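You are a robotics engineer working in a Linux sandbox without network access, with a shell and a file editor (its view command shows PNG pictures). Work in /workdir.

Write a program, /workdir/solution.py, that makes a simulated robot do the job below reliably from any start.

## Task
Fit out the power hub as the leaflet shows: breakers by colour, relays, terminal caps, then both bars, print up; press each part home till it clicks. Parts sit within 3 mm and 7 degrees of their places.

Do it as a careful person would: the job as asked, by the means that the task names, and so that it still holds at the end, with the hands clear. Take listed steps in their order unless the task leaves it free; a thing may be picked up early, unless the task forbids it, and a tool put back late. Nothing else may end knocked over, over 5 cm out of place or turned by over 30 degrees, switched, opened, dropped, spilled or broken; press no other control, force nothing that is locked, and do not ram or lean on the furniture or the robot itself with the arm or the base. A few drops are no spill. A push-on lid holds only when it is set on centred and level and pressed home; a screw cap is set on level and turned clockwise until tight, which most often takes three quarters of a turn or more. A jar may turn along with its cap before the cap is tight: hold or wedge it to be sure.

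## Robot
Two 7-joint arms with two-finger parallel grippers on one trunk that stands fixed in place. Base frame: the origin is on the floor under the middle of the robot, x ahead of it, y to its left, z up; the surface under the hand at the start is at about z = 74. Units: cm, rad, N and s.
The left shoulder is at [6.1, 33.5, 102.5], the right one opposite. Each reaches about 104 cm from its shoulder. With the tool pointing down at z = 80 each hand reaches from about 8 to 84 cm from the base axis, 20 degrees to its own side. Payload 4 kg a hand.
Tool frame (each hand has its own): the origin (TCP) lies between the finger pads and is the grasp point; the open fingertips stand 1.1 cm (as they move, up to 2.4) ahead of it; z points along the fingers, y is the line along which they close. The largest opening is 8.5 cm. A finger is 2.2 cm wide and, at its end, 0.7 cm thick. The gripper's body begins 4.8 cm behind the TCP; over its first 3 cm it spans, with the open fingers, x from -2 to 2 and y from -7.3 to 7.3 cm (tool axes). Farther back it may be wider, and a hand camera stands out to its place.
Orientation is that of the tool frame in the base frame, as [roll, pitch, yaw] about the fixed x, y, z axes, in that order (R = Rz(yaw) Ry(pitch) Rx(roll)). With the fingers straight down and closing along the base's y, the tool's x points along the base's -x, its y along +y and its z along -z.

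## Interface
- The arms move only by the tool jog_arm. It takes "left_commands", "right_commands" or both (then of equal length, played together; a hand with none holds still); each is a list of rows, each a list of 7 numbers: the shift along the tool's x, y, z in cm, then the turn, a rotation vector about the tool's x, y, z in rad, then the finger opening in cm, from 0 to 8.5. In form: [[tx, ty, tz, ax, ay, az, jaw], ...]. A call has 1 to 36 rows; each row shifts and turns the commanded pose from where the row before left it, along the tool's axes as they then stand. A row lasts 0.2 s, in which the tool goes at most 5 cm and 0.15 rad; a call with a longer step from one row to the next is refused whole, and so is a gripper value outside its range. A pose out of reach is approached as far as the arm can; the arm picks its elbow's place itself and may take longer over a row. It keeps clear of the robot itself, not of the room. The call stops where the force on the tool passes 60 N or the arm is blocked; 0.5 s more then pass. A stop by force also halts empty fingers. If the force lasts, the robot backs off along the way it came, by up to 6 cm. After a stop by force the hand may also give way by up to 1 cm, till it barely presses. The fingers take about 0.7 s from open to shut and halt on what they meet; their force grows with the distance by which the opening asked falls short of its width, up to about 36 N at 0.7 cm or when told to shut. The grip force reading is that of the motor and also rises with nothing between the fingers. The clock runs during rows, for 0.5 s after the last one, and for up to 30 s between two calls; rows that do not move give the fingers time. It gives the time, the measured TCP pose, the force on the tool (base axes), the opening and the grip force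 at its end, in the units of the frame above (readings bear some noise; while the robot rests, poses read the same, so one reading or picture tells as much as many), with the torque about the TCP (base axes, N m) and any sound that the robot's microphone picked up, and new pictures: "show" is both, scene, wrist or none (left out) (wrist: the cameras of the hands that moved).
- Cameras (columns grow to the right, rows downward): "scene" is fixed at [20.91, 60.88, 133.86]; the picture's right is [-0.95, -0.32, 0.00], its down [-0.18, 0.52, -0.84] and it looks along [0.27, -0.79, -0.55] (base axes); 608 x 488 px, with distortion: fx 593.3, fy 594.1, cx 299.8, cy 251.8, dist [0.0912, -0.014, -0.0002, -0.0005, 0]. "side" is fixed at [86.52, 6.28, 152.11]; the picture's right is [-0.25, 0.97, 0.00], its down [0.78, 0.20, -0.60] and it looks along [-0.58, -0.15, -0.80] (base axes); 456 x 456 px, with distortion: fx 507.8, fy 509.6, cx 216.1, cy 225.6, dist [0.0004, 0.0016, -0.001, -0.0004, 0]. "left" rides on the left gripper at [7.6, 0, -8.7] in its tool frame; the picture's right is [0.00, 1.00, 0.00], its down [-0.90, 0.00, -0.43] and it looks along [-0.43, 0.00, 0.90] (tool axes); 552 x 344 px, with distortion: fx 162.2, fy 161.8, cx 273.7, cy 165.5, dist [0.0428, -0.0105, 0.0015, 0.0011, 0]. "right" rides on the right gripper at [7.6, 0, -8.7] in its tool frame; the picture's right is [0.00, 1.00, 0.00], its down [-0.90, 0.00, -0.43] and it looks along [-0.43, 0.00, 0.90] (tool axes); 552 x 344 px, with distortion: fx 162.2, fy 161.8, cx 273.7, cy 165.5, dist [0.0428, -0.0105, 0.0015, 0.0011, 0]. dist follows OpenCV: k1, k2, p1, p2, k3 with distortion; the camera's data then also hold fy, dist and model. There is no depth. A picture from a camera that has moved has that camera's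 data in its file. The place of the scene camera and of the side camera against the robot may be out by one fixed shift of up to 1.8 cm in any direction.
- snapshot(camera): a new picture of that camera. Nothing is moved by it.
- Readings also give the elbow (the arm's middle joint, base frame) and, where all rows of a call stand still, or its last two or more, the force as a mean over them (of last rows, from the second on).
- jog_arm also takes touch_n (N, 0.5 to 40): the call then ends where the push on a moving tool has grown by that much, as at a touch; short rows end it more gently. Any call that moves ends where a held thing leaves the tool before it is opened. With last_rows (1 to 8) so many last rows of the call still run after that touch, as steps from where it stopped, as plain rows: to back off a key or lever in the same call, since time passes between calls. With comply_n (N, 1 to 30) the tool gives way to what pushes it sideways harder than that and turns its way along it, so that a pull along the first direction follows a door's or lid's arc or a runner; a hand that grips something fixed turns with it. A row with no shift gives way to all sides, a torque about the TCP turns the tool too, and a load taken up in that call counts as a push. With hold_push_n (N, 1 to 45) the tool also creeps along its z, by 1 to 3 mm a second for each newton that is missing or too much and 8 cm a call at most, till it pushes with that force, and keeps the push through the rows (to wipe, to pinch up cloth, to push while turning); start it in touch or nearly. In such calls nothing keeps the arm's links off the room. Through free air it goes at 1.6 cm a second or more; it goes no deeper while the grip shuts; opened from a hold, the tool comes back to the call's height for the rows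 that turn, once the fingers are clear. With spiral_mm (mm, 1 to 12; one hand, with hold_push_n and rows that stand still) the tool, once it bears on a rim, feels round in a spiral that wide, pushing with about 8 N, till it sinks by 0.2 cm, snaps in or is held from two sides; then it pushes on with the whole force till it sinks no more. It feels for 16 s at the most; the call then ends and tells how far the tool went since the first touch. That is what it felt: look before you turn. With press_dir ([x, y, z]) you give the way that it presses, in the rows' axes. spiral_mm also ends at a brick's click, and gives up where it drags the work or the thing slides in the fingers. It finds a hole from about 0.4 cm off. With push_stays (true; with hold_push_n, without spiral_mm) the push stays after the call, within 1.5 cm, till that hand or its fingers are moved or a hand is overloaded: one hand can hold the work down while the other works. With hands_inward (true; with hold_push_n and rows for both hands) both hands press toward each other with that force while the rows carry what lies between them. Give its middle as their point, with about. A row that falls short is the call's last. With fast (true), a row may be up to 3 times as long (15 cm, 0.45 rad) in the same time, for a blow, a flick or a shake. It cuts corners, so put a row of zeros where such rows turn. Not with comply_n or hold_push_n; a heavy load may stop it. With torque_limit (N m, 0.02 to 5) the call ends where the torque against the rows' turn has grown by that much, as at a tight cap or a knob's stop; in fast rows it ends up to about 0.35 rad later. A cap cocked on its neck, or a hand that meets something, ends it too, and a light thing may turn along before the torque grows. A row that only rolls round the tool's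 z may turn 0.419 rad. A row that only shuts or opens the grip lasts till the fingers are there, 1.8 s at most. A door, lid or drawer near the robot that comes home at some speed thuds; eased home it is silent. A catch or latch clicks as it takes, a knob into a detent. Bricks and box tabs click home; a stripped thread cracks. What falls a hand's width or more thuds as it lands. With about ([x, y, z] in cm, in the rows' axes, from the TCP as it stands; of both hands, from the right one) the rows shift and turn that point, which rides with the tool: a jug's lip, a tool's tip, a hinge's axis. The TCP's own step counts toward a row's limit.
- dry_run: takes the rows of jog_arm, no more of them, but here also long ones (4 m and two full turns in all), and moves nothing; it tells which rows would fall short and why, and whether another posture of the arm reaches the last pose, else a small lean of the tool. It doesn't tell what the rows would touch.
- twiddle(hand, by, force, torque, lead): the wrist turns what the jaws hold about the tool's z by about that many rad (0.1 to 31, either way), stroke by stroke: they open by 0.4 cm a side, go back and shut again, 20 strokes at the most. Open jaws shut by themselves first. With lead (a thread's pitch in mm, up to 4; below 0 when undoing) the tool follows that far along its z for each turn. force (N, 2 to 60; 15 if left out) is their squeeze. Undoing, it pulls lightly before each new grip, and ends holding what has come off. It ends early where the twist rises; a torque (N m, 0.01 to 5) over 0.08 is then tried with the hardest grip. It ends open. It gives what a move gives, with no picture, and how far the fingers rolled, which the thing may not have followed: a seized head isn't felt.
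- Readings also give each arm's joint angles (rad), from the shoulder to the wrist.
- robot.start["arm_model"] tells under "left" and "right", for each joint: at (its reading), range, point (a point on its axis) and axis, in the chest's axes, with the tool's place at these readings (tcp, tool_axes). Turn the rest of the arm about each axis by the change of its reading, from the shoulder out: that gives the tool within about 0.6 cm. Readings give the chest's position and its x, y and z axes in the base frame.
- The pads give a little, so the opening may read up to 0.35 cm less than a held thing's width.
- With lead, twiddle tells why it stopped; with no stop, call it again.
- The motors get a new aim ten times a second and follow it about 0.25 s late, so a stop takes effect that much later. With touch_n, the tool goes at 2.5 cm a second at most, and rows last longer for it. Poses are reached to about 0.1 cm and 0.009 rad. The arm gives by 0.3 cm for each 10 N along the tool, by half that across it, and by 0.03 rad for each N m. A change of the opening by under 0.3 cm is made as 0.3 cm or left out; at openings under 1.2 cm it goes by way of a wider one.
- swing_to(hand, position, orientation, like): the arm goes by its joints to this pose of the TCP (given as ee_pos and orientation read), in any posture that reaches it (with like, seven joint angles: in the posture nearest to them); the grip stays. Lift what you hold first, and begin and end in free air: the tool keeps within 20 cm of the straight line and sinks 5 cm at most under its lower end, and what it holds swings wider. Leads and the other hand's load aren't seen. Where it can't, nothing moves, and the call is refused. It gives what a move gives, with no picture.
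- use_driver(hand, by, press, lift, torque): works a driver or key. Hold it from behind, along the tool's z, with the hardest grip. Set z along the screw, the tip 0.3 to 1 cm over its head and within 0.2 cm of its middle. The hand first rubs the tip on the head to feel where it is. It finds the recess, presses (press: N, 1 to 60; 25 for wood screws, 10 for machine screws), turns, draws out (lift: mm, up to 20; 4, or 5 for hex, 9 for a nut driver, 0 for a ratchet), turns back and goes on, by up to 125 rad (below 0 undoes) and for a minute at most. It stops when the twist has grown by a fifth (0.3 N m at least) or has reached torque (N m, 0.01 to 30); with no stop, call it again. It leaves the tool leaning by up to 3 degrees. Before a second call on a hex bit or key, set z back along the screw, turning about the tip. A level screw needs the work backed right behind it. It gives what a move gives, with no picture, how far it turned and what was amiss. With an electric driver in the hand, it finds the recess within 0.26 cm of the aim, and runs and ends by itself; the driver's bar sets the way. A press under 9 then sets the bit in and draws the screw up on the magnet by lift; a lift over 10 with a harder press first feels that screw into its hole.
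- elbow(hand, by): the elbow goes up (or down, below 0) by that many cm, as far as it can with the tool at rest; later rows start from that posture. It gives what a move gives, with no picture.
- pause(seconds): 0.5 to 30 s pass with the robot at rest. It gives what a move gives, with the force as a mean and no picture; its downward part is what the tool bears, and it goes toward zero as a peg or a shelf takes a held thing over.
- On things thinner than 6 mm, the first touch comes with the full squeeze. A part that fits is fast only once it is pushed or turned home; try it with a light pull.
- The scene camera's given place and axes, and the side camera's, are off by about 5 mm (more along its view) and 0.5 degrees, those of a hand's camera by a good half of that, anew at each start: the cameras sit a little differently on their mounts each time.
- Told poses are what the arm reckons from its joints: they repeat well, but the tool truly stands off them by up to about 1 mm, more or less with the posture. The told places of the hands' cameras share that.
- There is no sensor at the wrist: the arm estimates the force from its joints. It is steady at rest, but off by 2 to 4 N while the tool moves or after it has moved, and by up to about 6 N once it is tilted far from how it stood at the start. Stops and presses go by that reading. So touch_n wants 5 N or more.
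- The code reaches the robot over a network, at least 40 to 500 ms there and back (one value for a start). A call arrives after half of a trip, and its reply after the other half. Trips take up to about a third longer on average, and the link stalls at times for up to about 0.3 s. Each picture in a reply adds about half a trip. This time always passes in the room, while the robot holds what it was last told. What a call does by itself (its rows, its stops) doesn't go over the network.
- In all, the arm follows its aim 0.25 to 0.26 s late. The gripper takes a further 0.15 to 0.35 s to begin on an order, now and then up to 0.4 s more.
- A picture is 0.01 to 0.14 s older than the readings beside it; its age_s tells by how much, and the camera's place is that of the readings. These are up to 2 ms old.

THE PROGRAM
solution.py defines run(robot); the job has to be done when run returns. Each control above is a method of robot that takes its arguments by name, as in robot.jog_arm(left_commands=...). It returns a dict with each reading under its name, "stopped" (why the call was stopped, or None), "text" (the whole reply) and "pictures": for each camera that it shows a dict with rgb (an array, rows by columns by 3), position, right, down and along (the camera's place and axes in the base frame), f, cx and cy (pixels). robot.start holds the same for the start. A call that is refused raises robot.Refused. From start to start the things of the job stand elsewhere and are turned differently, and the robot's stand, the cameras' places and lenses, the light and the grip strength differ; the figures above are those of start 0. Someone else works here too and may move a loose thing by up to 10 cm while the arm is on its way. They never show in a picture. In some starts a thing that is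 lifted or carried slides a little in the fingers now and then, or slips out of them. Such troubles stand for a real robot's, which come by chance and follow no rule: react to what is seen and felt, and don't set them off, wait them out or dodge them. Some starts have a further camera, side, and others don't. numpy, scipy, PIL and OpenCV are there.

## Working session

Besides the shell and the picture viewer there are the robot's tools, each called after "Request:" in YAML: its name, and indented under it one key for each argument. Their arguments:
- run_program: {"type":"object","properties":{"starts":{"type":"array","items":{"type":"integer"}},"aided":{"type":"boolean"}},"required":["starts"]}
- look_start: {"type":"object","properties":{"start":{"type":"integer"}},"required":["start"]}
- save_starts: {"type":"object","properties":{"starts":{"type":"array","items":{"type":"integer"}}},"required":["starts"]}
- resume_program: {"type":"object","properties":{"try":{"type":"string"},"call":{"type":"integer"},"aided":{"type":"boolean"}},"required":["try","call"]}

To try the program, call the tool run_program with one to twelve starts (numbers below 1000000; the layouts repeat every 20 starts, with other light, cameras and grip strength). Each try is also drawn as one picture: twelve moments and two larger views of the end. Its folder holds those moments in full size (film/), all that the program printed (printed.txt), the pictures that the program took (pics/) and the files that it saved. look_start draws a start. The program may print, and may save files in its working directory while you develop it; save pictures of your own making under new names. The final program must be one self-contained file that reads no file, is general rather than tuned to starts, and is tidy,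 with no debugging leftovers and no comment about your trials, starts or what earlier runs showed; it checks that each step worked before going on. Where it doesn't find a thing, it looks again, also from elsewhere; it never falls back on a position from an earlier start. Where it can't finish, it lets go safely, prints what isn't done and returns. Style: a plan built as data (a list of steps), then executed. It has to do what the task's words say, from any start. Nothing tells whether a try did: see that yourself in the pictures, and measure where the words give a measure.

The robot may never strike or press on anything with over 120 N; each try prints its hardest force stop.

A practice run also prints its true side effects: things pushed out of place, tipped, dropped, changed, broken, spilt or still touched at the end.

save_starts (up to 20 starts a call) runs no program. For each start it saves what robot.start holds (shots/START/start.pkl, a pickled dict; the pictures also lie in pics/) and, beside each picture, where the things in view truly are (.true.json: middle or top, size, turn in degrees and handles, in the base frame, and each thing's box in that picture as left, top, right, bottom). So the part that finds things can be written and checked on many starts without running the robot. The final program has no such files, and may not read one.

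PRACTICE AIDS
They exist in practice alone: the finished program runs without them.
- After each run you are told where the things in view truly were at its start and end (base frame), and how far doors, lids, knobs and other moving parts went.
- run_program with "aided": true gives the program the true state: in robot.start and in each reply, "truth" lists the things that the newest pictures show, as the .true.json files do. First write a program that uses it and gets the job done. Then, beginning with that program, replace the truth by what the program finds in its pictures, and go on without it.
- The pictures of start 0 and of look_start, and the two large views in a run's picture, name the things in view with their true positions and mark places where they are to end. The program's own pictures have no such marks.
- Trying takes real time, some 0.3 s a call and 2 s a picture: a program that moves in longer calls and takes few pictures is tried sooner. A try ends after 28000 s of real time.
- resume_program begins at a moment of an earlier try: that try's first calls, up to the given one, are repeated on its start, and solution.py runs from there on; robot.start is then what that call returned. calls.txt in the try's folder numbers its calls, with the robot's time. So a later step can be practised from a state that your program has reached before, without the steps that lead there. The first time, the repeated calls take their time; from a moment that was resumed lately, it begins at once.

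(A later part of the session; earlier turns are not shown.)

```bash
cd /workdir; cat src/d_arm.py
```

```text
# ------------------------------------------------------------------ the arms

TIP = 2.4                               # from the TCP to the ends of the fingers
FINGER_HALF = 1.1
CAMERA = np.array([7.6, 0.0, -8.7])     # in the tool's frame
GAZE = np.array([-0.154, 0.0, 0.988])   # toward the middle of what the camera sees past the fingers
SHOULDER = np.array([6.1, 33.5, 102.5])
WRIST = 31.0                            # from the TCP back to the wrist
REACH = (28.0, 71.5)                    # from the shoulder to the wrist
TWIST = (0.15, 5.3)                     # what the last joint allows, from the arm's own bearing
CRUISE = 87.0                           # height of the TCP at which a held part clears everything
EASY_LEAN = 0.5                         # beyond it, the wrist may meet its limits
WIDE = 8.5
ELBOW_OUT = (-0.8, 0.45, -0.9, 1.6, 0.4, 1.4, 2.5)     # joint angles; the two arms mirror each other


class Trouble(Exception):
    """A step didn't work."""


class Hopeless(Trouble):
    """A step didn't work, and trying again won't help."""


class Pose(namedtuple("Pose", "at yaw lean")):
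    """The tool's pose; yaw counts whole turns, lean tips the fingers ahead about their closing line."""

    @property
    def axes(self):
        c, s = np.cos(self.lean), np.sin(self.lean)
        return spin(self.yaw) @ np.array([(-c, 0, s), (0, 1, 0), (-s, 0, -c)])

    def place(self, points):
        return self.at + np.asarray(points) @ self.axes.T

    def shifted(self, by):
        return self._replace(at=self.at + by)

    def at_height(self, z):
        return self._replace(at=np.r_[self.at[:2], z])


def pose_with(tool_point, place, yaw, lean):
    """The pose that puts a point of the tool at a place."""
    return Pose(place - Pose(np.zeros(3), yaw, lean).place(tool_point), yaw, lean)


@lru_cache
def hand_shape(opening, closed):
    """The hand as balls (x, y, z, radius) in the tool's frame; nothing else may stand between the fingers."""
    profile = ((0, 0.7), (0.5, 0.85), (1.0, 1.03), (1.5, 1.25), (2.0, 1.43), (2.5, 1.52), (3.5, 1.7), (4.3, 2.4))
    fingers = [(x, side * y, TIP - height, 0) for height, thick in profile for side in (-1, 1)
               for x in np.linspace(-FINGER_HALF, FINGER_HALF, 5)
               for y in np.linspace(max(closed / 2 - 0.3, 0), opening / 2 + thick, 4)]
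    knuckles = [(0, side * (opening / 2 + out), TIP - height, radius) for side in (-1, 1)
                for height, out, radius in ((5.2, 1.6, 1.4), (6.2, 2.2, 1.6), (7.2, 2.5, 2.0), (9.0, 1.5, 2.0))]
    camera = [(*(CAMERA + (x, y, 0.3)), 2.0) for x in (-1, 1) for y in (-1.8, 0, 1.8)]
    wrist = [(0, 0, -back, radius) for back, radius in
             ((8.5, 4.2), (10, 4.6), (12, 4.6), (14, 5.2), (16, 6), (18.5, 6), (21, 6), (26, 7.5))]
    return np.array(fingers + knuckles + camera + wrist)


def room_for_hand(pose, opening, closed, boxes):
    balls = hand_shape(round(opening, 1), closed)
    return clearance(pose.place(balls[:, :3]), boxes, balls[:, 3])


class Arm:
    def __init__(self, robot, hand):
        self.robot, self.hand = robot, hand
        self.side = 1 if hand == "left" else -1
        self.shoulder = robot.start["chest position"] + SHOULDER * (1, self.side, 0)
        self.fix, self.white = np.zeros(6), np.ones(3)
        self.hub = self.deck_pattern = None
        self.reply, self.jaw, self.yaw = robot.start, WIDE, 0.0
        self.heard, self.popped, self.parked = [], False, False
        self.tried, self.blocked = {}, []

    def reading(self, name):
        return np.asarray(self.reply[f"{self.hand}_{name}"], float)

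    @property
    def axes(self):
        return Rotation.from_euler("xyz", self.reading("orientation")).as_matrix()

    @property
    def pose(self):
        axes = self.axes
        yaw = self.yaw + wrap(np.arctan2(-axes[0, 1], axes[1, 1]) - self.yaw)
        return Pose(self.reading("ee_pos"), yaw, np.arcsin(axes[:, 2] @ spin(yaw)[:, 0]))

    @property
    def gap(self):
        return float(self.reading("finger_gap"))

    @property
    def force(self):
        return self.reading("mean force" if f"{self.hand}_mean force" in self.reply else "contact_force")

    def reachable(self, pose):
        """The pose with its yaw wound as the wrist can take it, or None if the arm can't get there."""
        wrist = pose.place((0, 0, -WRIST)) - self.shoulder
        reach = np.linalg.norm([wrist, wrist + UP * max(CRUISE - pose.at[2], 0)], axis=1)
        bearing = np.arctan2(wrist[1], wrist[0])
        twist = (self.side * (pose.yaw - bearing)) % (2 * np.pi)
        if reach.min() < REACH[0] or reach.max() > REACH[1] or not TWIST[0] <= twist <= TWIST[1]:
            return None
        return pose._replace(yaw=bearing + self.side * twist)

    def manages(self, pose):
        """Whether the joints allow a pose that is in reach, and nothing has been met on the way to it."""
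        if any(np.abs(np.r_[(pose.at - old.at) / 6, pose.yaw - old.yaw, pose.lean - old.lean]).max() < 0.2
               for old in self.blocked):
            return False
        if abs(pose.lean) < EASY_LEAN + 0.01:
            return True
        key = (*np.round(pose.at / 2), round(pose.yaw, 1), round(pose.lean, 2))
        if key not in self.tried:
            way = self.way_to(pose._replace(lean=1.06 * pose.lean))
            rows = np.array(self.path(way, pace=25.0, turn_pace=0.45)).tolist()
            self.tried[key] = "fall short" not in self.robot.dry_run(**{f"{self.hand}_commands": rows})["text"]
        return self.tried[key]

    def viewpoint(self, target, distance, yaw, gaze, obstacles):
        """A pose in reach from which the camera sees the target, with about this yaw."""
        focus = CAMERA + distance * np.array(gaze)
        for more in np.arange(0.0, 3.1, 0.3):
            for lean in (0.0, 0.1, -0.1, 0.2, -0.2, 0.3, -0.3, 0.4, -0.4, 0.5):
                pose = self.reachable(pose_with(focus, target, self.side * (yaw + more), lean))
                if pose and pose.at[2] > CRUISE - 2.5 and room_for_hand(pose, self.jaw, 0.0, obstacles) > 1.0:
                    return pose
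        return None

    def play(self, rows, **options):
        for first in range(0, len(rows), 36):
            last = first + 36 >= len(rows)
            chunk = [[*map(float, row[:6]), float(min(row[6], WIDE))] for row in rows[first:first + 36]]
            extras = {k: x for k, x in options.items() if last or k != "show"}
            self.reply = self.robot.jog_arm(**{f"{self.hand}_commands": chunk}, **extras)
            sounds = re.findall(r"snap|pop", "".join(re.findall(r"heard:.*", self.reply["text"])))
            self.heard += sounds
            self.popped |= "pop" in sounds
            if self.reply["stopped"]:
                break
        return self.reply["stopped"]

    def still(self, count=1):
        return [[0, 0, 0, 0, 0, 0, self.jaw]] * count

    def step(self, by, pace=4.5):
        """Rows that shift the tool's aim by a vector of the base frame."""
        count = max(int(np.ceil(np.linalg.norm(by) / pace)), 1)
        return [[*(np.asarray(by) @ self.axes / count), 0, 0, 0, self.jaw]] * count

    def within_reach(self, pose):
        """The pose, shifted level toward or from the shoulder as far as the arm needs."""
        wrist = pose.place((0, 0, -WRIST)) - self.shoulder
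        level = np.linalg.norm(wrist[:2])
        least, most = np.sqrt(np.maximum((np.array(REACH) + (-0.6, 0.6)) ** 2 - wrist[2] ** 2, 1.0))
        return pose.shifted(np.r_[wrist[:2] * (np.clip(level, least, most) / level - 1), 0])

    def path(self, poses, pace=4.5, turn_pace=0.135):
        """Rows from where the tool stands through the poses, with a rest at each."""
        start, rows = self.pose, []
        at, axes = start.at, self.axes
        for end in poses:
            shift_by, yaw_by, lean_by = (b - a for a, b in zip(start, end))
            count = int(np.ceil(max(np.linalg.norm(shift_by) / pace, (abs(yaw_by) + abs(lean_by)) / turn_pace, 1)))
            for share in np.arange(1, count + 1) / count:
                ahead = Pose(start.at + share * shift_by, start.yaw + share * yaw_by, start.lean + share * lean_by)
                ahead = self.within_reach(ahead) if share < 1 else ahead
                way, twist = ahead.at - at, Rotation.from_matrix(axes.T @ ahead.axes).as_rotvec()
                parts = int(max(np.linalg.norm(way) / max(pace, 4.9), np.linalg.norm(twist) / (1.08 * turn_pace))) + 1
                for k in range(parts):
                    turned = axes @ Rotation.from_rotvec(twist * k / parts).as_matrix()
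                    rows.append([*(way @ turned / parts), *(twist / parts), self.jaw])
                at, axes = ahead.at, ahead.axes
            rows += self.still()
            start = end
        return rows

    def swing(self, goal):
        """Go to the goal by the joints, into the posture with the elbow up and out."""
        orientation = Rotation.from_matrix(goal.axes).as_euler("xyz")
        self.reply = self.robot.swing_to(hand=self.hand, position=goal.at.tolist(), orientation=orientation.tolist(),
                                         like=list(ELBOW_OUT))
        self.yaw = goal.yaw

    def move(self, *poses, pace=4.5, **options):
        rows, begun = self.path(poses, pace), self.pose.yaw
        stopped = self.play(rows, **options)
        self.yaw = poses[-1].yaw if not stopped else self.yaw_by_wrist(begun)
        return stopped

    def yaw_by_wrist(self, near):
        """The yaw, with its whole turns, after a move that was cut short."""
        self.yaw = near
        pose = self.pose
        wrist = pose.place((0, 0, -WRIST)) - self.shoulder
        middle = np.arctan2(wrist[1], wrist[0]) + self.side * np.mean(TWIST)
        return middle + wrap(pose.yaw - middle)

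    def way_to(self, goal):
        """Poses that lead up, across with the hand nearly upright, and down to the goal."""
        def away_from(end):
            raised = end.at_height(max(end.at[2], CRUISE))
            righted = self.within_reach(raised._replace(lean=np.clip(end.lean, -0.3, 0.3)))
            return [raised] * int(end.at[2] < CRUISE - 0.5) + [righted] * int(abs(end.lean) > EASY_LEAN + 0.05)

        here = self.pose
        turned = abs(goal.yaw - here.yaw) + abs(goal.lean - here.lean)
        if np.linalg.norm((goal.at - here.at)[:2]) < 1.0 and turned < 0.3:
            return [goal]
        return away_from(here) + away_from(goal)[::-1] + [goal]

    def travel(self, goal, **options):
        stopped = self.move(*self.way_to(goal), **options)
        if stopped:
            raise Trouble(f"the {self.hand} arm was stopped: {stopped}")
        if np.linalg.norm(self.pose.at - goal.at) > 1.5:
            raise Trouble(f"the {self.hand} arm fell short of its goal")

    def settle(self, goal, within=0.05):
        """Take up what the arm still lacks of the goal; it runs a little past each aim."""
        for _ in range(4):
            here = self.pose
            lack = goal.at - here.at
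            there = np.abs(lack / (1, 1, 2)).max() < within and abs(goal.yaw - here.yaw) < 0.006
            if there or np.linalg.norm(self.force) > 8.5:
                return
            self.move(goal.shifted(-np.clip(0.55 * lack, -0.045, 0.045)))

    def view(self):
        """The picture that came with the last move, else a new one."""
        pictures = self.reply.get("pictures") or {}
        if self.hand not in pictures:
            pictures = self.robot.snapshot(camera=self.hand)["pictures"]
        return View(pictures[self.hand], self.fix, self.white)


# ------------------------------------------------------------------ choosing a grip

Grip = namedtuple("Grip", "cost arm part pick put goal opening")
ROOM_TO_TAKE, ROOM_TO_LET_GO = 1.0, 0.5     # opening beyond the part's width
LEANS = sorted(np.arange(-22, 14) / 20, key=abs)
LEAN_COST = 6.0


def box_of(part):
    return Box(part.centre, part.axes, np.array(part.kind.size) / 2)


def hub_boxes(hub):
    def box(u, v, half, top):
        return Box(hub.point(u, v, (TABLE + top) / 2), spin(hub.yaw), np.r_[half, (top - TABLE) / 2])

    posts = [box(u, BAR_V + end, (r, r), top) for u in (NEAR, FAR) for end in (-BAR_HOLE, BAR_HOLE)
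             for r, top in ((0.55, DECK + 2.3), (0.3, DECK + 3.2))]
    studs = [box(u, STUD_V, (0.5, 0.5), DECK + 1.3) for u in (NEAR, FAR)]
    body = [box(0, 0, HUB_HALF, DECK), box(0, 0, PLATE_HALF, PLATE), box(0, BAR_V, (6.3, 5.9), DECK - 0.4)]
    return posts + studs + body


def surroundings(hub, leaflet_u=10.0, leaflet_yaw=0.0):
    """The table, the leaflet that leans behind the hub, and the bench to either side."""
    level = spin(hub.yaw)
    slant = spin(hub.yaw + leaflet_yaw) @ Rotation.from_euler("y", 0.5).as_matrix()
    return [Box(hub.point(0, 0, TABLE - 5), level, np.array([99, 99, 5])),
            Box(hub.point(leaflet_u, 0, TABLE) + slant @ (5, 0, 16), slant, np.array([5, 24, 16])),
            Box(hub.point(0, 56, TABLE), level, np.array([40, 8, 12])),
            Box(hub.point(0, -56, TABLE), level, np.array([40, 8, 12]))]


def seated(hub, seat):
    return upright(seat.colour, hub.point(seat.u, seat.v), KIND_OF[seat.colour].home, hub.yaw)


def in_seat(part, home):
    """Whether the part stands in the seat's slits, home or on its way there."""
    square = part.kind is CAP or abs(wrap(part.yaw - home.yaw, np.pi / 2 if part.kind is RELAY else np.pi)) < 0.1
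    off, stroke = part.centre - home.centre, part.kind.mouth - part.kind.home
    return square and part.stands and np.abs(off[:2]).max() < 0.35 and -0.3 < off[2] < stroke - 0.2


def could_rest(part, hub, things):
    """Whether the part would lie on something, rather than inside the hub or the table, or in the air."""
    in_hub = (np.abs(hub.local(part.centre)) < HUB_HALF).all() and part.centre[2] < DECK + 0.2
    borne = part.foot < PLATE + 0.3 or clearance(part.bulk(), things) < 0.7
    return borne and not in_hub and part.foot > TABLE - 0.5


def led_in(hub, seat):
    """The part as deep in its seat as it is led, in each way round that fits."""
    kind = KIND_OF[seat.colour]
    return [upright(seat.colour, hub.point(seat.u, seat.v), kind.mouth - kind.enter, hub.yaw + by)
            for by in (AROUND if kind is CAP else (0, np.pi))]


def resting_poses(hub, part, ups, obstacles):
    """The part at the freest places before the hub, turned every way, with one of these of its sides up."""
    poses, (u, v) = [], grid((FOREFIELD[0], 0), (FOREFIELD[1], 12), 3)
    for up in ups:
        for yaw in AROUND:
            turned = Part(part.colour, np.zeros(3), spin(yaw) @ turn_onto(np.array(up, float), UP))
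            body = turned.place(np.linspace(-1, 1, 9)[:, None] * (0, part.kind.size[1] / 2, 0))
            for side in (1, -1):
                places = hub.point(u, side * v, TABLE + 0.1 - turned.foot).reshape(-1, 3)
                room, place = max(((clearance(body + place, obstacles), place) for place in places), key=lambda x: x[0])
                if room > 2.5:
                    poses.append(turned._replace(centre=place))
    return poses


def in_hand(part, pose):
    """The part in the tool's frame, once the fingers have centred and squared it."""
    axes = pose.axes.T @ part.axes
    if part.kind is CAP:
        axes = axes @ spin(np.arctan2(axes[1, 1], axes[1, 0]))
    line = axes[:, np.abs(axes[1]).argmax()]
    axes = turn_onto(line, np.array([0, np.sign(line[1]), 0])) @ axes
    x, _, z = (part.centre - pose.at) @ pose.axes
    return Part(part.colour, np.array([x, axes[1, 2] * part.kind.blades / 2, z]), axes)


def carried(held, pose):
    return Part(held.colour, pose.place(held.centre), pose.axes @ held.axes)


def relative(part, pose):
    return Part(part.colour, (part.centre - pose.at) @ pose.axes, pose.axes.T @ part.axes)


def width_of(held):
    return float(np.add(held.kind.size, (0, 0, held.kind.blades))[np.abs(held.axes[1]).argmax()])


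def bite(part, pose):
    """How far the fingertips reach below the part's highest corner."""
    return part.place(part.corners())[:, 2].max() - pose.place((0, 0, TIP))[2] + FINGER_HALF * abs(np.sin(pose.lean))


def pad_area(held):
    """How much of the part's side the finger pads cover."""
    half = np.array(held.kind.size) / 2 * (np.abs(held.axes[1]) < 0.5) * ((1, 0.45, 1) if held.kind is CAP else 1)
    x, _, z = held.place(np.stack(grid((-0.95,) * 3, (0.95,) * 3, 0.19), -1).reshape(-1, 3) * half).T
    return 4 * half[half > 0].prod() * np.mean((np.abs(x) < FINGER_HALF) & (z < TIP))


def turned_for(held, goal):
    """The yaw and lean that turn the held part as the goal is, or None if the fingers wouldn't be level."""
    axes = goal.axes @ held.axes.T
    yaw = np.arctan2(-axes[0, 1], axes[1, 1])
    lean = np.arctan2(axes[:, 2] @ spin(yaw)[:, 0], -axes[2, 2])
    return (yaw, lean) if abs(axes[2, 1]) < 0.1 and min(LEANS) <= lean <= max(LEANS) else None


def headings(part):
    """The yaws at which level fingers close on two opposite sides of the part."""
    if part.kind is not CAP:
        lines = [line for line in part.axes.T[:1 if part.kind is BAR else 3] if abs(line[2]) < 0.6]
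    elif abs(part.axes[2, 2]) < 0.995:
        lines = [np.cross(part.axes[:, 2], UP)]
    else:
        return AROUND
    return [np.arctan2(line[1], line[0]) + way * np.pi / 2 for line in lines for way in (1, -1)]


def picks(part, heading, lean):
    """Poses with the fingers round the part, each with what it costs to hold it so."""
    kind, held = part.kind, in_hand(part, Pose(part.centre, heading, lean))
    ahead, across, _ = spin(heading).T
    by_blades, by_ends = abs(held.axes[1, 2]) > 0.5, kind is BREAKER and abs(held.axes[1, 0]) > 0.5
    askew = 0.0 if kind is CAP else 1 - np.abs(across @ part.axes).max()
    awkward = 10.0 * by_blades + 6.0 * by_ends + 50 * askew
    if part.axes[2, 2] > 0.9:
        height = kind.size[2] / 2 - kind.bite + FINGER_HALF * abs(held.axes[0, 2])
        for offset in (0, 1.5, -1.5, 3, -3, 4.5, -4.5, 6, -6) if kind is BAR else (0,):
            yield awkward + 0.4 * abs(offset), pose_with((0, 0, TIP), part.place((0, offset, height)), heading, lean)
        return
    middle = (part.centre - held.centre[1] * across) * (1, 1, 0) + (part.foot + FINGER_HALF * abs(np.sin(lean))) * UP
    places = [(0, 0.08)] if by_blades else product((0, 0.45, -0.45, 0.9, -0.9), (0.15, 0.45, 1.0, 1.6, 2.3))
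    for offset, height in places:
        pose = pose_with((0, 0, TIP), middle + offset * ahead + height * UP, heading, lean)
        area = pad_area(in_hand(part, pose))
        if area > (1.3 if by_blades else 0.4):
            yield awkward + 5 * ramp(area, 1.6, 0.4), pose


def stance_cost(arm, pose, opening, width, obstacles):
    """How little the arm likes a pose, for tight room, twist and reach; inf if the hand doesn't fit there."""
    span = 14 + 12 * abs(pose.lean)
    near = [box for box in obstacles if np.linalg.norm(box.centre - pose.at) < span + box.half.max()]
    room = room_for_hand(pose, opening, width, near)
    across = max(-arm.side * pose.at[1], 0)
    return np.inf if room < -0.05 else 5 * ramp(room, 0.7, 0.0) + 0.2 * abs(pose.yaw) + 0.008 * across ** 2


def grips(arm, part, goals, obstacles):
    """For each of the goals to which the arm can bring the part, the best way to do so."""
    best, known = {}, {}

    def cost_at(pose, opening, width):
        key = tuple(np.round([*pose.at, pose.yaw, pose.lean, opening], 2))
        if key not in known:
            known[key] = stance_cost(arm, pose, opening, width, obstacles)
        return known[key]

    def beats(cost, index):
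        return cost < (best[index].cost if index in best else np.inf)

    for lean in (lean for lean in LEANS if abs(lean) <= EASY_LEAN or not part.stands):
        for heading in headings(part):
            square = Pose(part.centre, heading, lean)
            held = in_hand(part, square)
            turns = [(index, turned_for(held, goal)) for index, goal in enumerate(goals)]
            turns = [(index, turned, LEAN_COST * (abs(lean) + abs(turned[1]))) for index, turned in turns if turned]
            if not any(beats(leaning, index) for index, _, leaning in turns):
                continue
            width = width_of(held)
            opening = np.ptp(part.bulk() @ square.axes[:, 1]) + ROOM_TO_TAKE
            for cost, pick in picks(part, heading, lean):
                pick = arm.reachable(pick)
                if not pick:
                    continue
                cost += cost_at(pick, opening, width) + (1.5 if arm.parked else 0.3 * abs(pick.yaw - arm.yaw))
                for index, turned, leaning in turns:
                    put = beats(cost + leaning, index) and arm.reachable(
                        pose_with(in_hand(part, pick).centre, goals[index].centre, *turned))
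                    total = cost + leaning + cost_at(put, width + ROOM_TO_LET_GO, width) if put else np.inf
                    if beats(total, index) and arm.manages(pick) and arm.manages(put):
                        best[index] = Grip(total, arm, part, pick, put, goals[index], opening)
    return list(best.values())


def leading_pose(pose, held, goal):
    """The tool's pose near the given one that has the held part upright, with its foot at the goal's."""
    part, kind = carried(held, pose), held.kind
    yaw = pose.yaw + (0.0 if kind is CAP else wrap(goal.yaw - part.yaw, np.pi))
    lean = pose.lean + np.arcsin(part.axes[:, 2] @ spin(pose.yaw)[:, 0])
    foot = (0, 0, -kind.size[2] / 2 - kind.blades)
    return pose_with(held.place(foot), goal.place(foot), yaw, lean)
```

```bash
cd /workdir; sed -n 1,330p src/e_job.py
```

```text
# ------------------------------------------------------------------ the job

PARKED = np.array([42.0, 41.0, 105.0])
LOOKOUTS = ((57, 0), (69, 0), (46, 0), (60, 14), (60, -14))     # x, y
HUB_VIEWS = ((0.0, 17), (0.9, 24), (1.6, 17), (3.1, 19))        # yaw, distance
BENCH_VIEWS = ((-19, 14), (-4, 19))                             # u, and v to the arm's own side
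SEARCH_VIEWS = ((-16, 0), (0, 0), (-19, 18), (-19, -18), (-3, 20), (-3, -20), (8, 9), (8, -9), (-10, 34), (-10, -34))
CLOSE_GAZES = ((-0.38, 0, 1), (-0.12, 0.75, 1), (0.18, 0, 1), (-0.12, -0.75, 1))
LOOK = 4.5                                                      # height of the last look over a grip
HOPS = ((0, 0), (0, 0.14), (0, -0.14), (0.22, 0), (-0.22, 0), (0.2, 0.15), (-0.2, -0.15), (0.2, -0.15),
        (-0.2, 0.15), (0, 0.3), (0, -0.3), (0.42, 0), (-0.42, 0))
HARDEST_PRESS = 48.0                                            # N
LONGEST_LEAD = 3.8                                              # of the aim; a call that ends with more is the last
SIDEWAYS_GIVE = 0.03                                            # cm for each N
DRAW = 4.5                                                      # how far a cramped part is drawn clear
CERTAIN = 9.0                                                   # worth of a part seen from several sides
ATTEMPTS = 7
UNREADABLE = (ValueError, IndexError, cv2.error)                # raised where a picture yields nothing to fit


class Job:
    def __init__(self, robot):
        self.robot, self.arms = robot, [Arm(robot, "left"), Arm(robot, "right")]
        self.hub = self.active = None
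        self.loose, self.racks, self.fitted, self.room = [], [], [], []
        self.seat = None            # the seat that is being filled
        self.doubtful = []          # filled seats whose parts may have been pulled out again
        self.held = None            # the part in the active hand, in the tool's frame
        self.disturbed = None       # the part that has been touched and isn't home yet, as last known
        self.balked = False         # whether the last try to take a part has failed
        self.surveyed = False       # whether the bench has been looked over anew for this seat

    # -- taking turns

    def stand_ready(self):
        for arm in self.arms:
            ready = Pose(PARKED * (1, arm.side, 1), arm.side * 0.5, 0.0)
            try:
                arm.swing(ready)
            except self.robot.Refused:
                arm.travel(ready)
            arm.parked = True

    def park(self, arm):
        if not arm.parked:
            arm.travel(Pose(PARKED * (1, arm.side, 1), arm.side * np.clip(arm.side * arm.pose.yaw, 0.5, 3.2), 0.0))
            arm.parked = True

    def use(self, arm):
        for other in self.arms:
            if other is not arm:
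                self.park(other)
        self.active, arm.parked = arm, False

    def withdraw(self):
        for arm in self.arms:
            self.park(arm)

    def viewpoint(self, arm, target, distance, yaw=0.0, gaze=GAZE):
        return arm.viewpoint(target, distance, yaw, gaze, self.room)

    def view_from(self, arm, pose):
        self.use(arm)
        arm.travel(pose, show="wrist")
        return arm.view()

    def look(self, arm, target, distance, yaw=0.0):
        pose = self.viewpoint(arm, target, distance, yaw)
        return pose and self.view_from(arm, pose)

    def arms_for(self, target):
        """The arms, the handier one for this place first."""
        return sorted(self.arms, key=lambda arm: -arm.side * target[1] - 8 * (arm is self.active))

    def look_with_either(self, target, distance, yaw=0.0):
        return next(filter(None, (self.look(arm, target, distance, yaw) for arm in self.arms_for(target))), None)

    # -- getting to know the bench

    def find_hub(self):
        for arm in self.arms:
            for x, y in LOOKOUTS:
                view = self.look(arm, np.array([x, y, DECK]), 37)
                if view:
                    hub, count = max((lock_on_hub(view, guess) for guess in guess_hub(view)), key=lambda lock: lock[1])
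                    print("hub", np.round(hub, 2), count)  #dev
                    if count >= 12:
                        view = self.look(arm, hub.point(0, 0), 22) or view
                        near = [Hub(*hub.point(0, v)[:2], hub.yaw) for v in (0, -2.4, 2.4)]
                        hub, count = max((lock_on_hub(view, guess) for guess in near), key=lambda lock: lock[1])
                        print("  close", np.round(hub, 2), count)  #dev
                        if count >= 18:
                            self.hub, self.room = hub, surroundings(hub)
                            return
        raise Trouble("the hub wasn't found")

    def calibrate(self, index):
        """Learn how a hand's camera sits, and what the deck looks like to it."""
        arm = self.arms[index]
        views = [self.look(arm, self.hub.point(0, 0), distance, yaw) for yaw, distance in HUB_VIEWS]
        pictures = [view.picture for view in views if view]
        found = calibrate(pictures, self.hub)
        if found is None:
            raise Trouble(f"the {arm.hand} camera's views of the hub don't agree")
        arm.fix, arm.hub = found
        self.hub = arm.hub
        views = [View(picture, arm.fix) for picture in pictures]
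        arm.white = deck_white(views, arm.hub)
        marks = np.ma.masked_invalid([deck_marks(view, arm.hub) for view in views])
        arm.deck_pattern = np.ma.median(marks, 0).filled(0).astype(np.float32)
        views = [View(picture, arm.fix, arm.white) for picture in pictures]
        self.room = surroundings(arm.hub, *leaflet_foot(views, arm.hub))
        print("cal", arm.hand, arm.fix.round(3), np.round(arm.hub, 3), arm.white.round(2))  #dev

    def wanted(self, colour):
        return [seat for seat in SEATS if seat.colour == colour and seat not in self.fitted]

    def note_parts(self, view):
        """Add what the view shows to the list of loose parts."""
        for colour in filter(self.wanted, KIND_OF):
            for score, part in find_parts(view, colour, self.hub):
                if score < 0.3 or (np.abs(self.hub.local(part.centre)) < PLATE_HALF).all():
                    continue
                worth = score * ramp(np.linalg.norm(part.centre - view.origin), 90, 25)
                same = [old for old in self.loose
                        if old.part.colour == colour and np.linalg.norm(old.part.centre - part.centre) < 2.0]
                if all(old.worth < worth for old in same):
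                    self.loose = [old for old in self.loose if not any(old is x for x in same)]
                    self.loose.append(Sighting(worth, part))

    def survey(self, index):
        arm = self.arms[index]
        for u, v in BENCH_VIEWS:
            view = self.look(arm, self.hub.point(u, arm.side * v, RACK), 27)
            if view:
                self.note_parts(view)
        racked = [part for colour in KIND_OF for part in self.candidates(colour)
                  if part.kind.blades and arm.side * self.hub.local(part.centre)[1] > 0]
        self.racks += filter(None, [rack_of(racked)])
        print("loose", " ".join(f"{x.part.colour[:3]}:{x.worth:.2f}:{x.part.centre[0]:.1f},{x.part.centre[1]:.1f},{np.degrees(x.part.yaw):.0f}" for x in sorted(self.loose, key=lambda x: (x.part.colour, -x.worth))))  #dev
        print("racks", [(r.centre.round(1), np.degrees(np.arctan2(r.axes[1, 0], r.axes[0, 0])).round(1), r.half[1].round(1)) for r in self.racks])  #dev

    def candidates(self, colour):
        ranked = sorted((seen for seen in self.loose if seen.part.colour == colour), key=lambda seen: -seen.worth)
        return [seen.part for seen in ranked[:len(self.wanted(colour))]]

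    def forget(self, part):
        self.loose = [seen for seen in self.loose
                      if seen.part.colour != part.colour or np.linalg.norm(seen.part.centre - part.centre) > 1.5]

    def known_parts(self):
        loose = [part for colour in KIND_OF for part in self.candidates(colour)]
        return loose + [seated(self.hub, seat) for seat in self.fitted]

    def things(self, but=None):
        return hub_boxes(self.hub) + self.racks + [box_of(part) for part in self.known_parts() if part is not but]

    # -- looking for a part that isn't where it should be

    def cover_others(self, view, colour):
        """Leave out of the view the parts of a colour that are accounted for."""
        others = [seated(self.hub, seat) for seat in self.fitted if seat.colour == colour]
        for part in others + self.candidates(colour)[:len(self.wanted(colour)) - 1]:
            view.cover(part.place(part.corners()))

    def inspect(self, colour, place, yaw=0.0, expected=None):
        """Look at a place from several sides; the part that lies there, or None."""
        distance = CRUISE + 6.4 - place[2]
        options = [(arm, [*filter(None, (self.viewpoint(arm, place, distance, yaw, gaze) for gaze in CLOSE_GAZES))])
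                   for arm in self.arms_for(place)]
        arm, poses = max(options, key=lambda option: len(option[1]))
        views = [self.view_from(arm, pose) for pose in poses]
        for view in views:
            self.cover_others(view, colour)
        score, part = locate(views, colour, place, self.things()) if len(views) >= 2 else (0.0, None)
        print(f"  inspect {arm.hand} {len(views)} at {place.round(1)} score {score:.2f}", part and f"{part.place((0, 0, -part.kind.blades / 2)).round(2)} tilt {np.degrees(np.arccos(np.clip(part.axes[2, 2], -1, 1))):.0f} foot {part.foot:.2f}", [(t["centre"], t["tilt"]) for t in arm.reply.get("truth", []) if np.linalg.norm(t["centre"] - place) < 3])  #dev
        if score < 0.52 or not could_rest(part, self.hub, self.things()):
            return None
        lying_cap = part.kind is CAP and abs(part.axes[2, 2]) < 0.5
        if expected and lying_cap and part.axes[:, 2] @ expected.axes[:, 2] < -0.7:
            part = part._replace(axes=part.axes * (1, -1, -1))      # the ends of a lying cap look much alike
        self.forget(part)
        self.loose.append(Sighting(CERTAIN, part))
        return part

    def search_from(self, colour, targets, yaw):
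        """Look toward each of the places and inspect what has the colour; the first part found, or None."""
        tried = []
        for target in targets:
            view = self.look_with_either(target, 27, yaw)
            if not view:
                continue
            self.cover_others(view, colour)
            spots = colour_spots([view], [colour_map(view, colour)], KIND_OF[colour], bench(self.hub, RACK + 0.4))
            spots = [(strength - 0.05 * np.linalg.norm(spot - target), spot) for strength, spot in spots
                     if np.linalg.norm(spot - target) < 24 and all(np.linalg.norm(spot - old) > 3 for old in tried)]
            print("  spots", target.round(0), [(round(float(a), 1), b[:2].round(1)) for a, b in sorted(spots, key=lambda spot: -spot[0])[:4]])  #dev
            for _, spot in sorted(spots, key=lambda spot: -spot[0])[:2]:
                tried.append(spot)
                part = self.inspect(colour, spot, yaw)
                if part:
                    return part
        return None

    def search(self, colour, near):
        """Look for a part of this colour, first near a place, then farther off, then all over from another side."""
        lookouts = [self.hub.point(u, v, RACK) for u, v in SEARCH_VIEWS]
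        lookouts.sort(key=lambda at: np.linalg.norm(at - near))
        if not any(self.search_from(colour, [np.r_[near[:2], RACK]] + lookouts, yaw) for yaw in (0.0, 0.9, 2.2)):
            raise Hopeless(f"the {colour} part can't be found")

    # -- taking a part

    def grips(self, part, goals, but):
        obstacles = self.room + self.things(but)
        options = [grip for arm in self.arms for grip in grips(arm, part, goals, obstacles)]
        return sorted(options, key=lambda grip: grip.cost)

    def grip_for_seat(self, part, seat, but=None):
        """The best grip that takes the part straight to the seat, or None; only a breaker goes there lying."""
        if part.kind is not BREAKER and part.axes[2, 2] < 0.8:
            return None
        return next(iter(self.grips(part, led_in(self.hub, seat), but or part)), None)

    def grip_for_turning(self, part, seat):
        """The best grip that sets the part down on free table, to be taken to its seat from there, or None."""
        ups = {BREAKER: ((0, 1, 0), (0, -1, 0), (1, 0, 0), (-1, 0, 0)), BAR: (UP,)}.get(
            part.kind, (UP, (0, 1, 0), (0, -1, 0), (1, 0, 0), (-1, 0, 0)))
        options = []
        for grip in self.grips(part, resting_poses(self.hub, part, ups, self.things(part)), part):
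            if sum(cost < 60 for cost, _ in options) >= 5:
                break
            onward = self.grip_for_seat(grip.goal, seat, but=part)
            options.append((grip.cost + (onward.cost if onward else 80 - 20 * grip.goal.axes[2, 2]), grip))
        return min(options, key=lambda option: option[0])[1] if options else None

    def choose(self, seat):
        """A part that has just been found again, else the one that leaves the other seats parts in reach."""
        parts = self.candidates(seat.colour)
        if not parts:
            raise Trouble(f"no {seat.colour} part is in sight")
        if any(seen.part is parts[0] and seen.worth == CERTAIN for seen in self.loose):
            return parts[0]
        seats = [seat] + [other for other in self.wanted(seat.colour) if other != seat][:len(parts) - 1]
        table = [[self.grip_for_seat(part, other) for part in parts] for other in seats]
        return parts[linear_sum_assignment([[grip.cost if grip else 99.0 for grip in row] for row in table])[1][0]]

    def plan_grip(self, part, seat):
        if not part.stands:
            self.withdraw()
        grip = self.grip_for_seat(part, seat)
        if not grip:
            self.withdraw()
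        return grip or self.grip_for_turning(part, seat)

    def approach(self, part, seat):
        """The grip for the part, or None; over one that stands upright the hand first stops to see how it does."""
        grip = self.plan_grip(part, seat)
        for _ in range(4 if grip and part.stands else 0):
            arm, stance = grip.arm, grip.pick.shifted(LOOK * UP)
            arm.jaw = grip.opening
            score, part = look_closely(self.view_from(arm, stance), grip.part)
            print(f"  look {arm.hand} {score:.2f} moved {(part.centre - grip.part.centre).round(2)} {np.degrees(part.yaw - grip.part.yaw):.1f} at {part.centre.round(2)} yaw {np.degrees(part.yaw):.1f} rack {np.degrees(squared_in_rack(part, self.racks).yaw - part.yaw):.1f}")  #dev
            self.forget(grip.part)
            if score < 0.3:
                raise Trouble(f"the {seat.colour} part isn't where it was")
            part = squared_in_rack(part, self.racks)
            self.loose.append(Sighting(1 + score, part))
            grip = self.plan_grip(part, seat)
            if not grip:
                raise Trouble(f"the {seat.colour} part can't be gripped where it stands")
            if grip.arm is arm and np.linalg.norm((grip.pick.at - stance.at)[:2]) < 1.0 and (
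                    abs(grip.pick.yaw - stance.yaw) < 0.2):
                break
        return grip

    def take(self, grip):
        arm, part = grip.arm, grip.part
        self.use(arm)
        arm.jaw = grip.opening
        arm.travel(grip.pick.shifted((bite(part, grip.pick) + 1.5) * UP))
        self.forget(part)
        self.disturbed = part
        if arm.move(grip.pick, pace=0.6, touch_n=10):
            arm.blocked.append(grip.pick)
            raise Trouble("the hand met something on the way down")
        arm.settle(grip.pick, within=0.07)
        arm.jaw = 0.0
        arm.play(arm.still(2), show="wrist")
        held, low, before = in_hand(part, arm.pose), arm.pose, arm.view()
        print(f"  grip gap {arm.gap} off {(arm.pose.at - grip.pick.at).round(2)} F {arm.force} lean {grip.pick.lean:.2f}>{grip.put.lean:.2f} yaw {grip.pick.yaw:.2f}>{grip.put.yaw:.2f} cost {grip.cost:.1f}")  #dev
        if abs(arm.gap - width_of(held)) > 0.3:
            raise Trouble(f"the fingers closed to {arm.gap} cm instead of {width_of(held)}")
        part = look_at_gripped(before, carried(held, low), low.axes)
        self.held = relative(part, low)
        print("  gripped", look_at_gripped.log)  #dev
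        racked = plugged_in(part, self.racks)
        arm.move(low.shifted(2.0 * UP), pace=0.7, show="wrist" if racked else "none")
        if arm.pose.at[2] < low.at[2] + 1.0:
            self.let_go()
            raise Trouble("the part didn't come up")
        if racked and rack_came_along(before, arm.view(), part, arm.pose.at - low.at):
            print("  rack", rack_came_along.log)  #dev
            arm.move(low, pace=0.4)
            self.let_go()
            self.disturbed, self.surveyed = None, False
            raise Trouble("the rack came up with the part")
        print("  rack", rack_came_along.log) if racked else None  #dev
        if abs(arm.gap - width_of(held)) > 0.13:
            raise Trouble("the part is held askew")

    def carry(self, goal, **options):
        arm = self.active
        arm.travel(goal, **options)
        if arm.gap < width_of(self.held) - 0.3:
            raise Trouble("the part has slipped out of the fingers")

    def let_go(self):
        arm = self.active
        self.disturbed, self.held = carried(self.held, arm.pose), None
        arm.jaw = arm.gap + ROOM_TO_LET_GO
        arm.play(arm.still(2) + arm.step((bite(self.disturbed, arm.pose) + 0.8) * UP, pace=0.6))

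    def set_down(self, pose):
        """Lower the held part onto the table under the pose, and let go."""
        pose = pose.shifted((TABLE + 0.05 - carried(self.held, pose).foot) * UP)
        self.carry(pose.shifted(2.0 * UP))
        self.active.move(pose, pace=0.4, touch_n=7)
```

```bash
cd /workdir; sed -n 330,630p src/e_job.py
```

```text
        self.active.move(pose, pace=0.4, touch_n=7)
        self.let_go()

    def put_aside(self):
        """Set the held part down, as it hangs, on free table."""
        arm, part = self.active, carried(self.held, self.active.pose)
        options = []
        for goal in resting_poses(self.hub, part, [part.axes[2]], self.things()):
            turned = turned_for(self.held, goal)
            pose = turned and arm.reachable(pose_with(self.held.centre, goal.centre, *turned))
            if pose:
                cost = stance_cost(arm, pose, arm.gap + ROOM_TO_LET_GO, 0.0, self.things() + self.room[1:])
                options.append((cost + 0.3 * abs(pose.yaw - arm.yaw), pose))
        options.sort(key=lambda option: option[0])
        pose = next((pose for cost, pose in options if cost < np.inf and arm.manages(pose)), None)
        if pose is None:
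            raise Trouble("there is no room to set the part down")
        self.set_down(pose)

    def lies_cramped(self, part):
        obstacles = self.room[1:] + self.things(part)
        return clearance(part.bulk(), obstacles) < 4.0 and not plugged_in(part, obstacles)

    def draw_clear(self, part):
        """Draw a part that can't be gripped where it lies toward free table, with the fingertips on its top."""
        if not self.lies_cramped(part):
            raise Trouble(f"the {part.colour} part can't be gripped")
        obstacles, bulk = self.room[1:] + self.things(part), part.bulk() + 0.5 * UP
        ways = [DRAW * spin(yaw)[:, 0] for yaw in AROUND]
        ways = [way for way in ways if way[0] > 0 or self.hub.local(part.centre + way)[0] > FOREFIELD[0]]
        rooms = np.array([[clearance(bulk + share * way, obstacles) for share in (0.2, 0.4, 0.7, 1)] for way in ways])
        way = ways[(rooms.sum(1) + 10 * np.minimum(rooms, 0).sum(1)).argmax()]
        rise = (np.array(part.kind.size) / 2 / (np.abs(part.axes[2]) + 1e-6)).min() - 0.15
        options = []
        for arm, yaw, lean in product(self.arms, AROUND, (0.0, 0.3, -0.3, 0.5, -0.5)):
            pose = arm.reachable(pose_with((0, 0, TIP), part.centre + rise * UP, yaw, lean))
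            if pose and arm.reachable(pose.shifted(way)):
                cost = sum(stance_cost(arm, pose.shifted(share * way), 0.0, 0.0, obstacles) for share in (0, 0.5, 1))
                options.append((cost + LEAN_COST * abs(lean), arm, pose))
        cost, arm, pose = min(options, key=lambda option: option[0], default=(np.inf, None, None))
        print("  draw", way.round(1), cost, pose)  #dev
        if cost == np.inf:
            raise Trouble(f"the {part.colour} part can't be reached")
        self.use(arm)
        arm.jaw = 0.0
        arm.travel(pose.shifted(3.0 * UP))
        self.forget(part)
        self.disturbed = part.moved(shift(way, 0.7))
        arm.move(pose, pace=0.2, touch_n=6)
        arm.play(arm.step(way, pace=0.4), hold_push_n=6)
        arm.play(arm.step(3.0 * UP, pace=1.0))

    # -- putting it in

    def line_up(self, grip, seat):
        """Carry the part over its seat; the pose that leads it in, from how both are seen there."""
        arm = grip.arm
        self.carry(grip.put.shifted((grip.part.kind.enter + 1.1) * UP), show="wrist")
        view, here = arm.view(), arm.pose
        self.held = relative(look_at_carried(view, carried(self.held, here), here.axes), here)
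        known, seen = match_marks(view, arm.hub, arm.deck_pattern, SLITS + PRINTS)
        hub, count = shifted_hub(arm.hub, known, seen, (seat.u, seat.v)) if len(known) >= 3 else (arm.hub, 0)
        print(f"  held {look_at_carried.log} marks {count}/{len(known)} {(hub.point(seat.u, seat.v) - arm.hub.point(seat.u, seat.v))[:2].round(2)} {hub.yaw - arm.hub.yaw:.3f}")  #dev
        return leading_pose(here, self.held, led_in(hub if count >= 3 else arm.hub, seat)[0])

    def lead_in(self, arm, put, kind):
        """Lower the held part into its seat, feeling round for it if it stands on the rim."""
        mouth = put.at[2] + kind.enter
        for hop in HOPS:
            above = put.at_height(mouth + 0.3).shifted(spin(self.hub.yaw) @ np.r_[hop, 0])
            arm.settle(above)
            aim, by = mouth - arm.pose.at[2], arm.pose.at[2] - put.at[2]
            while by:
                if arm.play(arm.step(-by * UP, pace=0.3) + arm.still(3)):
                    raise Trouble("the part was stopped on its way in")
                aim, depth = aim + by, mouth - arm.pose.at[2]
                print(f"  lead {hop} aim {aim:.2f} depth {depth:.2f} off {(arm.pose.at - above.at)[:2].round(2)} F {arm.force}")  #dev
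                if depth > kind.enter - 0.15:
                    if aim > kind.enter + 0.1 and "snap" not in arm.heard:
                        arm.play(arm.step((aim - kind.enter) * UP, pace=0.25))
                    return
                by = 0.45 if aim - depth < (1.4 if depth > 0.2 else 0.75) else 0.0
            arm.play(arm.step((aim + 0.3) * UP, pace=0.5))
        raise Trouble("the part didn't find its seat")

    def bear_down(self, arm, home):
        """Push straight down, harder and harder till the part clicks; the rows that ease off again.

        home is the TCP's height once the part is home. The arm is springy: its aim goes well below that,
        and aside as far as keeps the push from going sideways.
        """
        aim, idle = arm.pose.at, arm.force
        by = (home - 0.3 - aim[2]) * UP
        log = []  #dev
        for _ in range(16):
            if arm.play(arm.step(by, pace=0.45) + arm.still(2)):
                print("  press", *log, "stopped", arm.force, arm.heard, arm.reply["stopped"][:50])  #dev
                return []
            aim, force = aim + by, arm.force
            log.append(f"{arm.pose.at[2] - home:.2f}/{force[2]:.0f}({force[0]:.0f},{force[1]:.0f})")  #dev
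            if "snap" in arm.heard or force[2] > HARDEST_PRESS or arm.pose.at[2] < home - 0.45:
                break
            aside = (force - idle)[:2] * SIDEWAYS_GIVE * ramp(force[2], 3, 8)
            by, lead = np.r_[aside, -np.clip((HARDEST_PRESS + 2 - force[2]) / 25, 0.15, 0.55)], aim - arm.pose.at
            if np.linalg.norm(lead + by) > LONGEST_LEAD:
                by = lead * min((HARDEST_PRESS + 1) / max(force[2], 1) - 1, 1.0)
        print("  press", *log, arm.heard, f"lean {arm.pose.lean:.2f} aim {(aim - arm.pose.at).round(1)}")  #dev
        return arm.step(arm.pose.at - aim, pace=0.9)

    def pressing_pose(self, seat):
        """An arm, and its pose with the shut fingertips on the middle of the seated part."""
        part, obstacles = seated(self.hub, seat), self.room + self.things()
        options = []
        for arm in self.arms:
            top = seated(arm.hub, seat).top
            for lean in np.arange(-0.5, 0.51, 0.05):
                edge = (np.clip(lean / 0.1, -1, 1) * (FINGER_HALF - 0.2), 0, TIP)
                for yaw in part.yaw + np.arange(4) * np.pi / 2:
                    pose = arm.reachable(pose_with(edge, top, yaw, lean))
                    if pose and room_for_hand(pose.shifted(0.4 * UP), 0.0, 0.0, obstacles) > 0.15:
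                        away = abs(pose.yaw - arm.pose.yaw) + (0 if arm is self.active else 5)
                        options.append((LEAN_COST * abs(lean) + 2 * away, arm, pose))
        if not options:
            raise Trouble("the part can't be pressed")
        return min(options, key=lambda option: option[0])[1:]

    def press(self, seat):
        """Press the part home: till it clicks, or bears the hardest press at the right height."""
        arm, pose = self.pressing_pose(seat)
        self.use(arm)
        arm.jaw = 0.0
        arm.travel(pose.shifted(1.6 * UP))
        arm.heard.clear()
        ease_off = self.bear_down(arm, pose.at[2])
        proud, force = arm.pose.at[2] - pose.at[2], arm.force[2]
        arm.play(ease_off + arm.step(1.5 * UP))
        if "snap" not in arm.heard and (abs(proud) > 0.25 or force < HARDEST_PRESS - 8):
            raise Trouble("the part didn't click home")

    def insert(self, grip, seat):
        """Lead the held part into its seat and let go; whether it has clicked home already."""
        arm, kind = grip.arm, grip.part.kind
        put = self.line_up(grip, seat)
        arm.heard.clear()
        self.lead_in(arm, put, kind)
        if kind is RELAY and "snap" not in arm.heard:
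            arm.play(self.bear_down(arm, put.at[2] + kind.enter - kind.mouth + kind.home) + arm.still())
        self.let_go()
        print("  heard", arm.heard) if "pop" in arm.heard else None  #dev
        return "snap" in arm.heard and "pop" not in arm.heard

    def fill(self, seat):
        print("==", seat)  #dev
        self.seat = seat
        part, clicked = self.choose(seat), False
        for _ in range(6):
            if in_seat(part, seated(self.hub, seat)):
                self.forget(part)
                self.disturbed = part
                break
            grip = None if self.balked and self.lies_cramped(part) else self.approach(part, seat)
            self.balked = bool(grip)
            if grip:
                self.take(grip)
                self.balked = False
                if in_seat(grip.goal, seated(self.hub, seat)):
                    clicked = self.insert(grip, seat)
                    break
                self.set_down(grip.put)
            else:
                self.draw_clear(part)
            part = self.inspect(seat.colour, self.disturbed.centre, expected=self.disturbed)
            if not part:
                raise Trouble("the part didn't stay where it was put")
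            self.disturbed = None
        else:
            raise Trouble("the part couldn't be turned upright")
        if not clicked:
            self.press(seat)
        self.fitted.append(seat)
        self.seat, self.disturbed, self.balked, self.surveyed = None, None, False, False

    def strike_off(self, seat):
        self.fitted.remove(seat)
        self.disturbed = seated(self.hub, seat)

    def press_again(self):
        """Once something has been heard to pop out, press each fitted part that no bar covers."""
        if any(arm.popped for arm in self.arms):
            barred = [seat.u for seat in self.fitted if KIND_OF[seat.colour] is BAR]
            self.doubtful = [seat for seat in self.fitted
                             if KIND_OF[seat.colour] is not BREAKER or seat.u not in barred]
            for arm in self.arms:
                arm.popped = False
        while self.doubtful:
            seat = self.doubtful.pop()
            self.strike_off(seat)
            self.press(seat)
            self.fitted.append(seat)
            self.disturbed = None

    def fit(self, seat):
        """Fill the seat, and anew each earlier one that has lost its part."""
        while True:
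            self.press_again()
            empty = [due for due in SEATS[:SEATS.index(seat) + 1] if due not in self.fitted]
            if not empty:
                return
            self.fill(self.seat or empty[0])

    def check(self, seats):
        """See that each of the seats holds its part."""
        self.fit(seats[-1])
        view = self.look_with_either(self.hub.point(0, np.mean([seat.v for seat in seats])), 20)
        for seat in seats:
            print("  check", seat, round(top_seen(view, seated(self.hub, seat)), 2))  #dev
            if view and top_seen(view, seated(self.hub, seat)) < 0.25:
                self.strike_off(seat)
                raise Trouble(f"the {seat.colour} part isn't in its seat")

    # -- when a step has gone wrong

    def free_hand(self):
        """Leave the hand empty and clear of everything."""
        arm = self.active
        if self.held and arm.jaw == 0 and arm.gap > width_of(self.held) - 0.3:
            self.put_aside()
        elif self.held:
            self.disturbed, self.held = carried(self.held, arm.pose), None
        elif arm.jaw == 0 and arm.gap > 0.3:
            arm.jaw = arm.gap + ROOM_TO_LET_GO
            arm.play(arm.still(2))
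        arm.move(arm.pose.at_height(max(arm.pose.at[2], CRUISE)), pace=2.0)

    def recover(self):
        """Free the hand and find the part for the seat anew."""
        if self.active:
            self.free_hand()
        if self.disturbed:
            self.search(self.disturbed.colour, self.disturbed.centre)
            self.disturbed = None
        elif self.seat and self.surveyed:
            self.search(self.seat.colour, self.active.pose.at)
        elif self.seat:
            self.loose, self.surveyed = [seen for seen in self.loose if seen.worth == CERTAIN], True
            for index in (0, 1) if self.active is self.arms[0] else (1, 0):
                self.survey(index)

    def give_up(self):
        for action in (self.free_hand, self.free_hand, self.withdraw) if self.active else ():
            try:
                action()
            except (Trouble, self.robot.Refused, *UNREADABLE) as trouble:
                print(f"While clearing the hands: {trouble}")


Step = namedtuple("Step", "name action arguments")


def make_plan():
    plan = [Step("stand ready", Job.stand_ready, ()), Step("find the hub", Job.find_hub, ())]
    for index, side in enumerate(("left", "right")):
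        plan.append(Step(f"sight the hub with the {side} camera", Job.calibrate, (index,)))
        plan.append(Step(f"find the parts on the {side}", Job.survey, (index,)))
    for seats in LEAFLET:
        kind = KIND_OF[seats[0].colour].name
        for seat in seats:
            row = "near" if seat.u == NEAR else "far"
            plan.append(Step(f"fit the {seat.colour} {kind} at {seat.v} cm in the {row} row", Job.fit, (seat,)))
        plan.append(Step(f"check the {kind}s", Job.check, (seats,)))
    return plan + [Step("take the hands away", Job.withdraw, ())]


def carry_out(job, step):
    """Try a step, setting things right after each failure; whether it got done."""
    for attempt in range(ATTEMPTS):
        try:
            if attempt:
                job.recover()
            step.action(job, *step.arguments)
            return True
        except (Trouble, job.robot.Refused, *UNREADABLE) as trouble:
            print(f"Could not yet {step.name}: {trouble}")
            if isinstance(trouble, Hopeless):
                break
    return False


def run(robot):
    job, plan = Job(robot), make_plan()
    while plan and carry_out(job, plan[0]):
        plan.pop(0)
    if plan:
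        job.give_up()
        print("Not done: " + "; ".join(step.name for step in plan))
    else:
        print("The hub is fitted out.")
```

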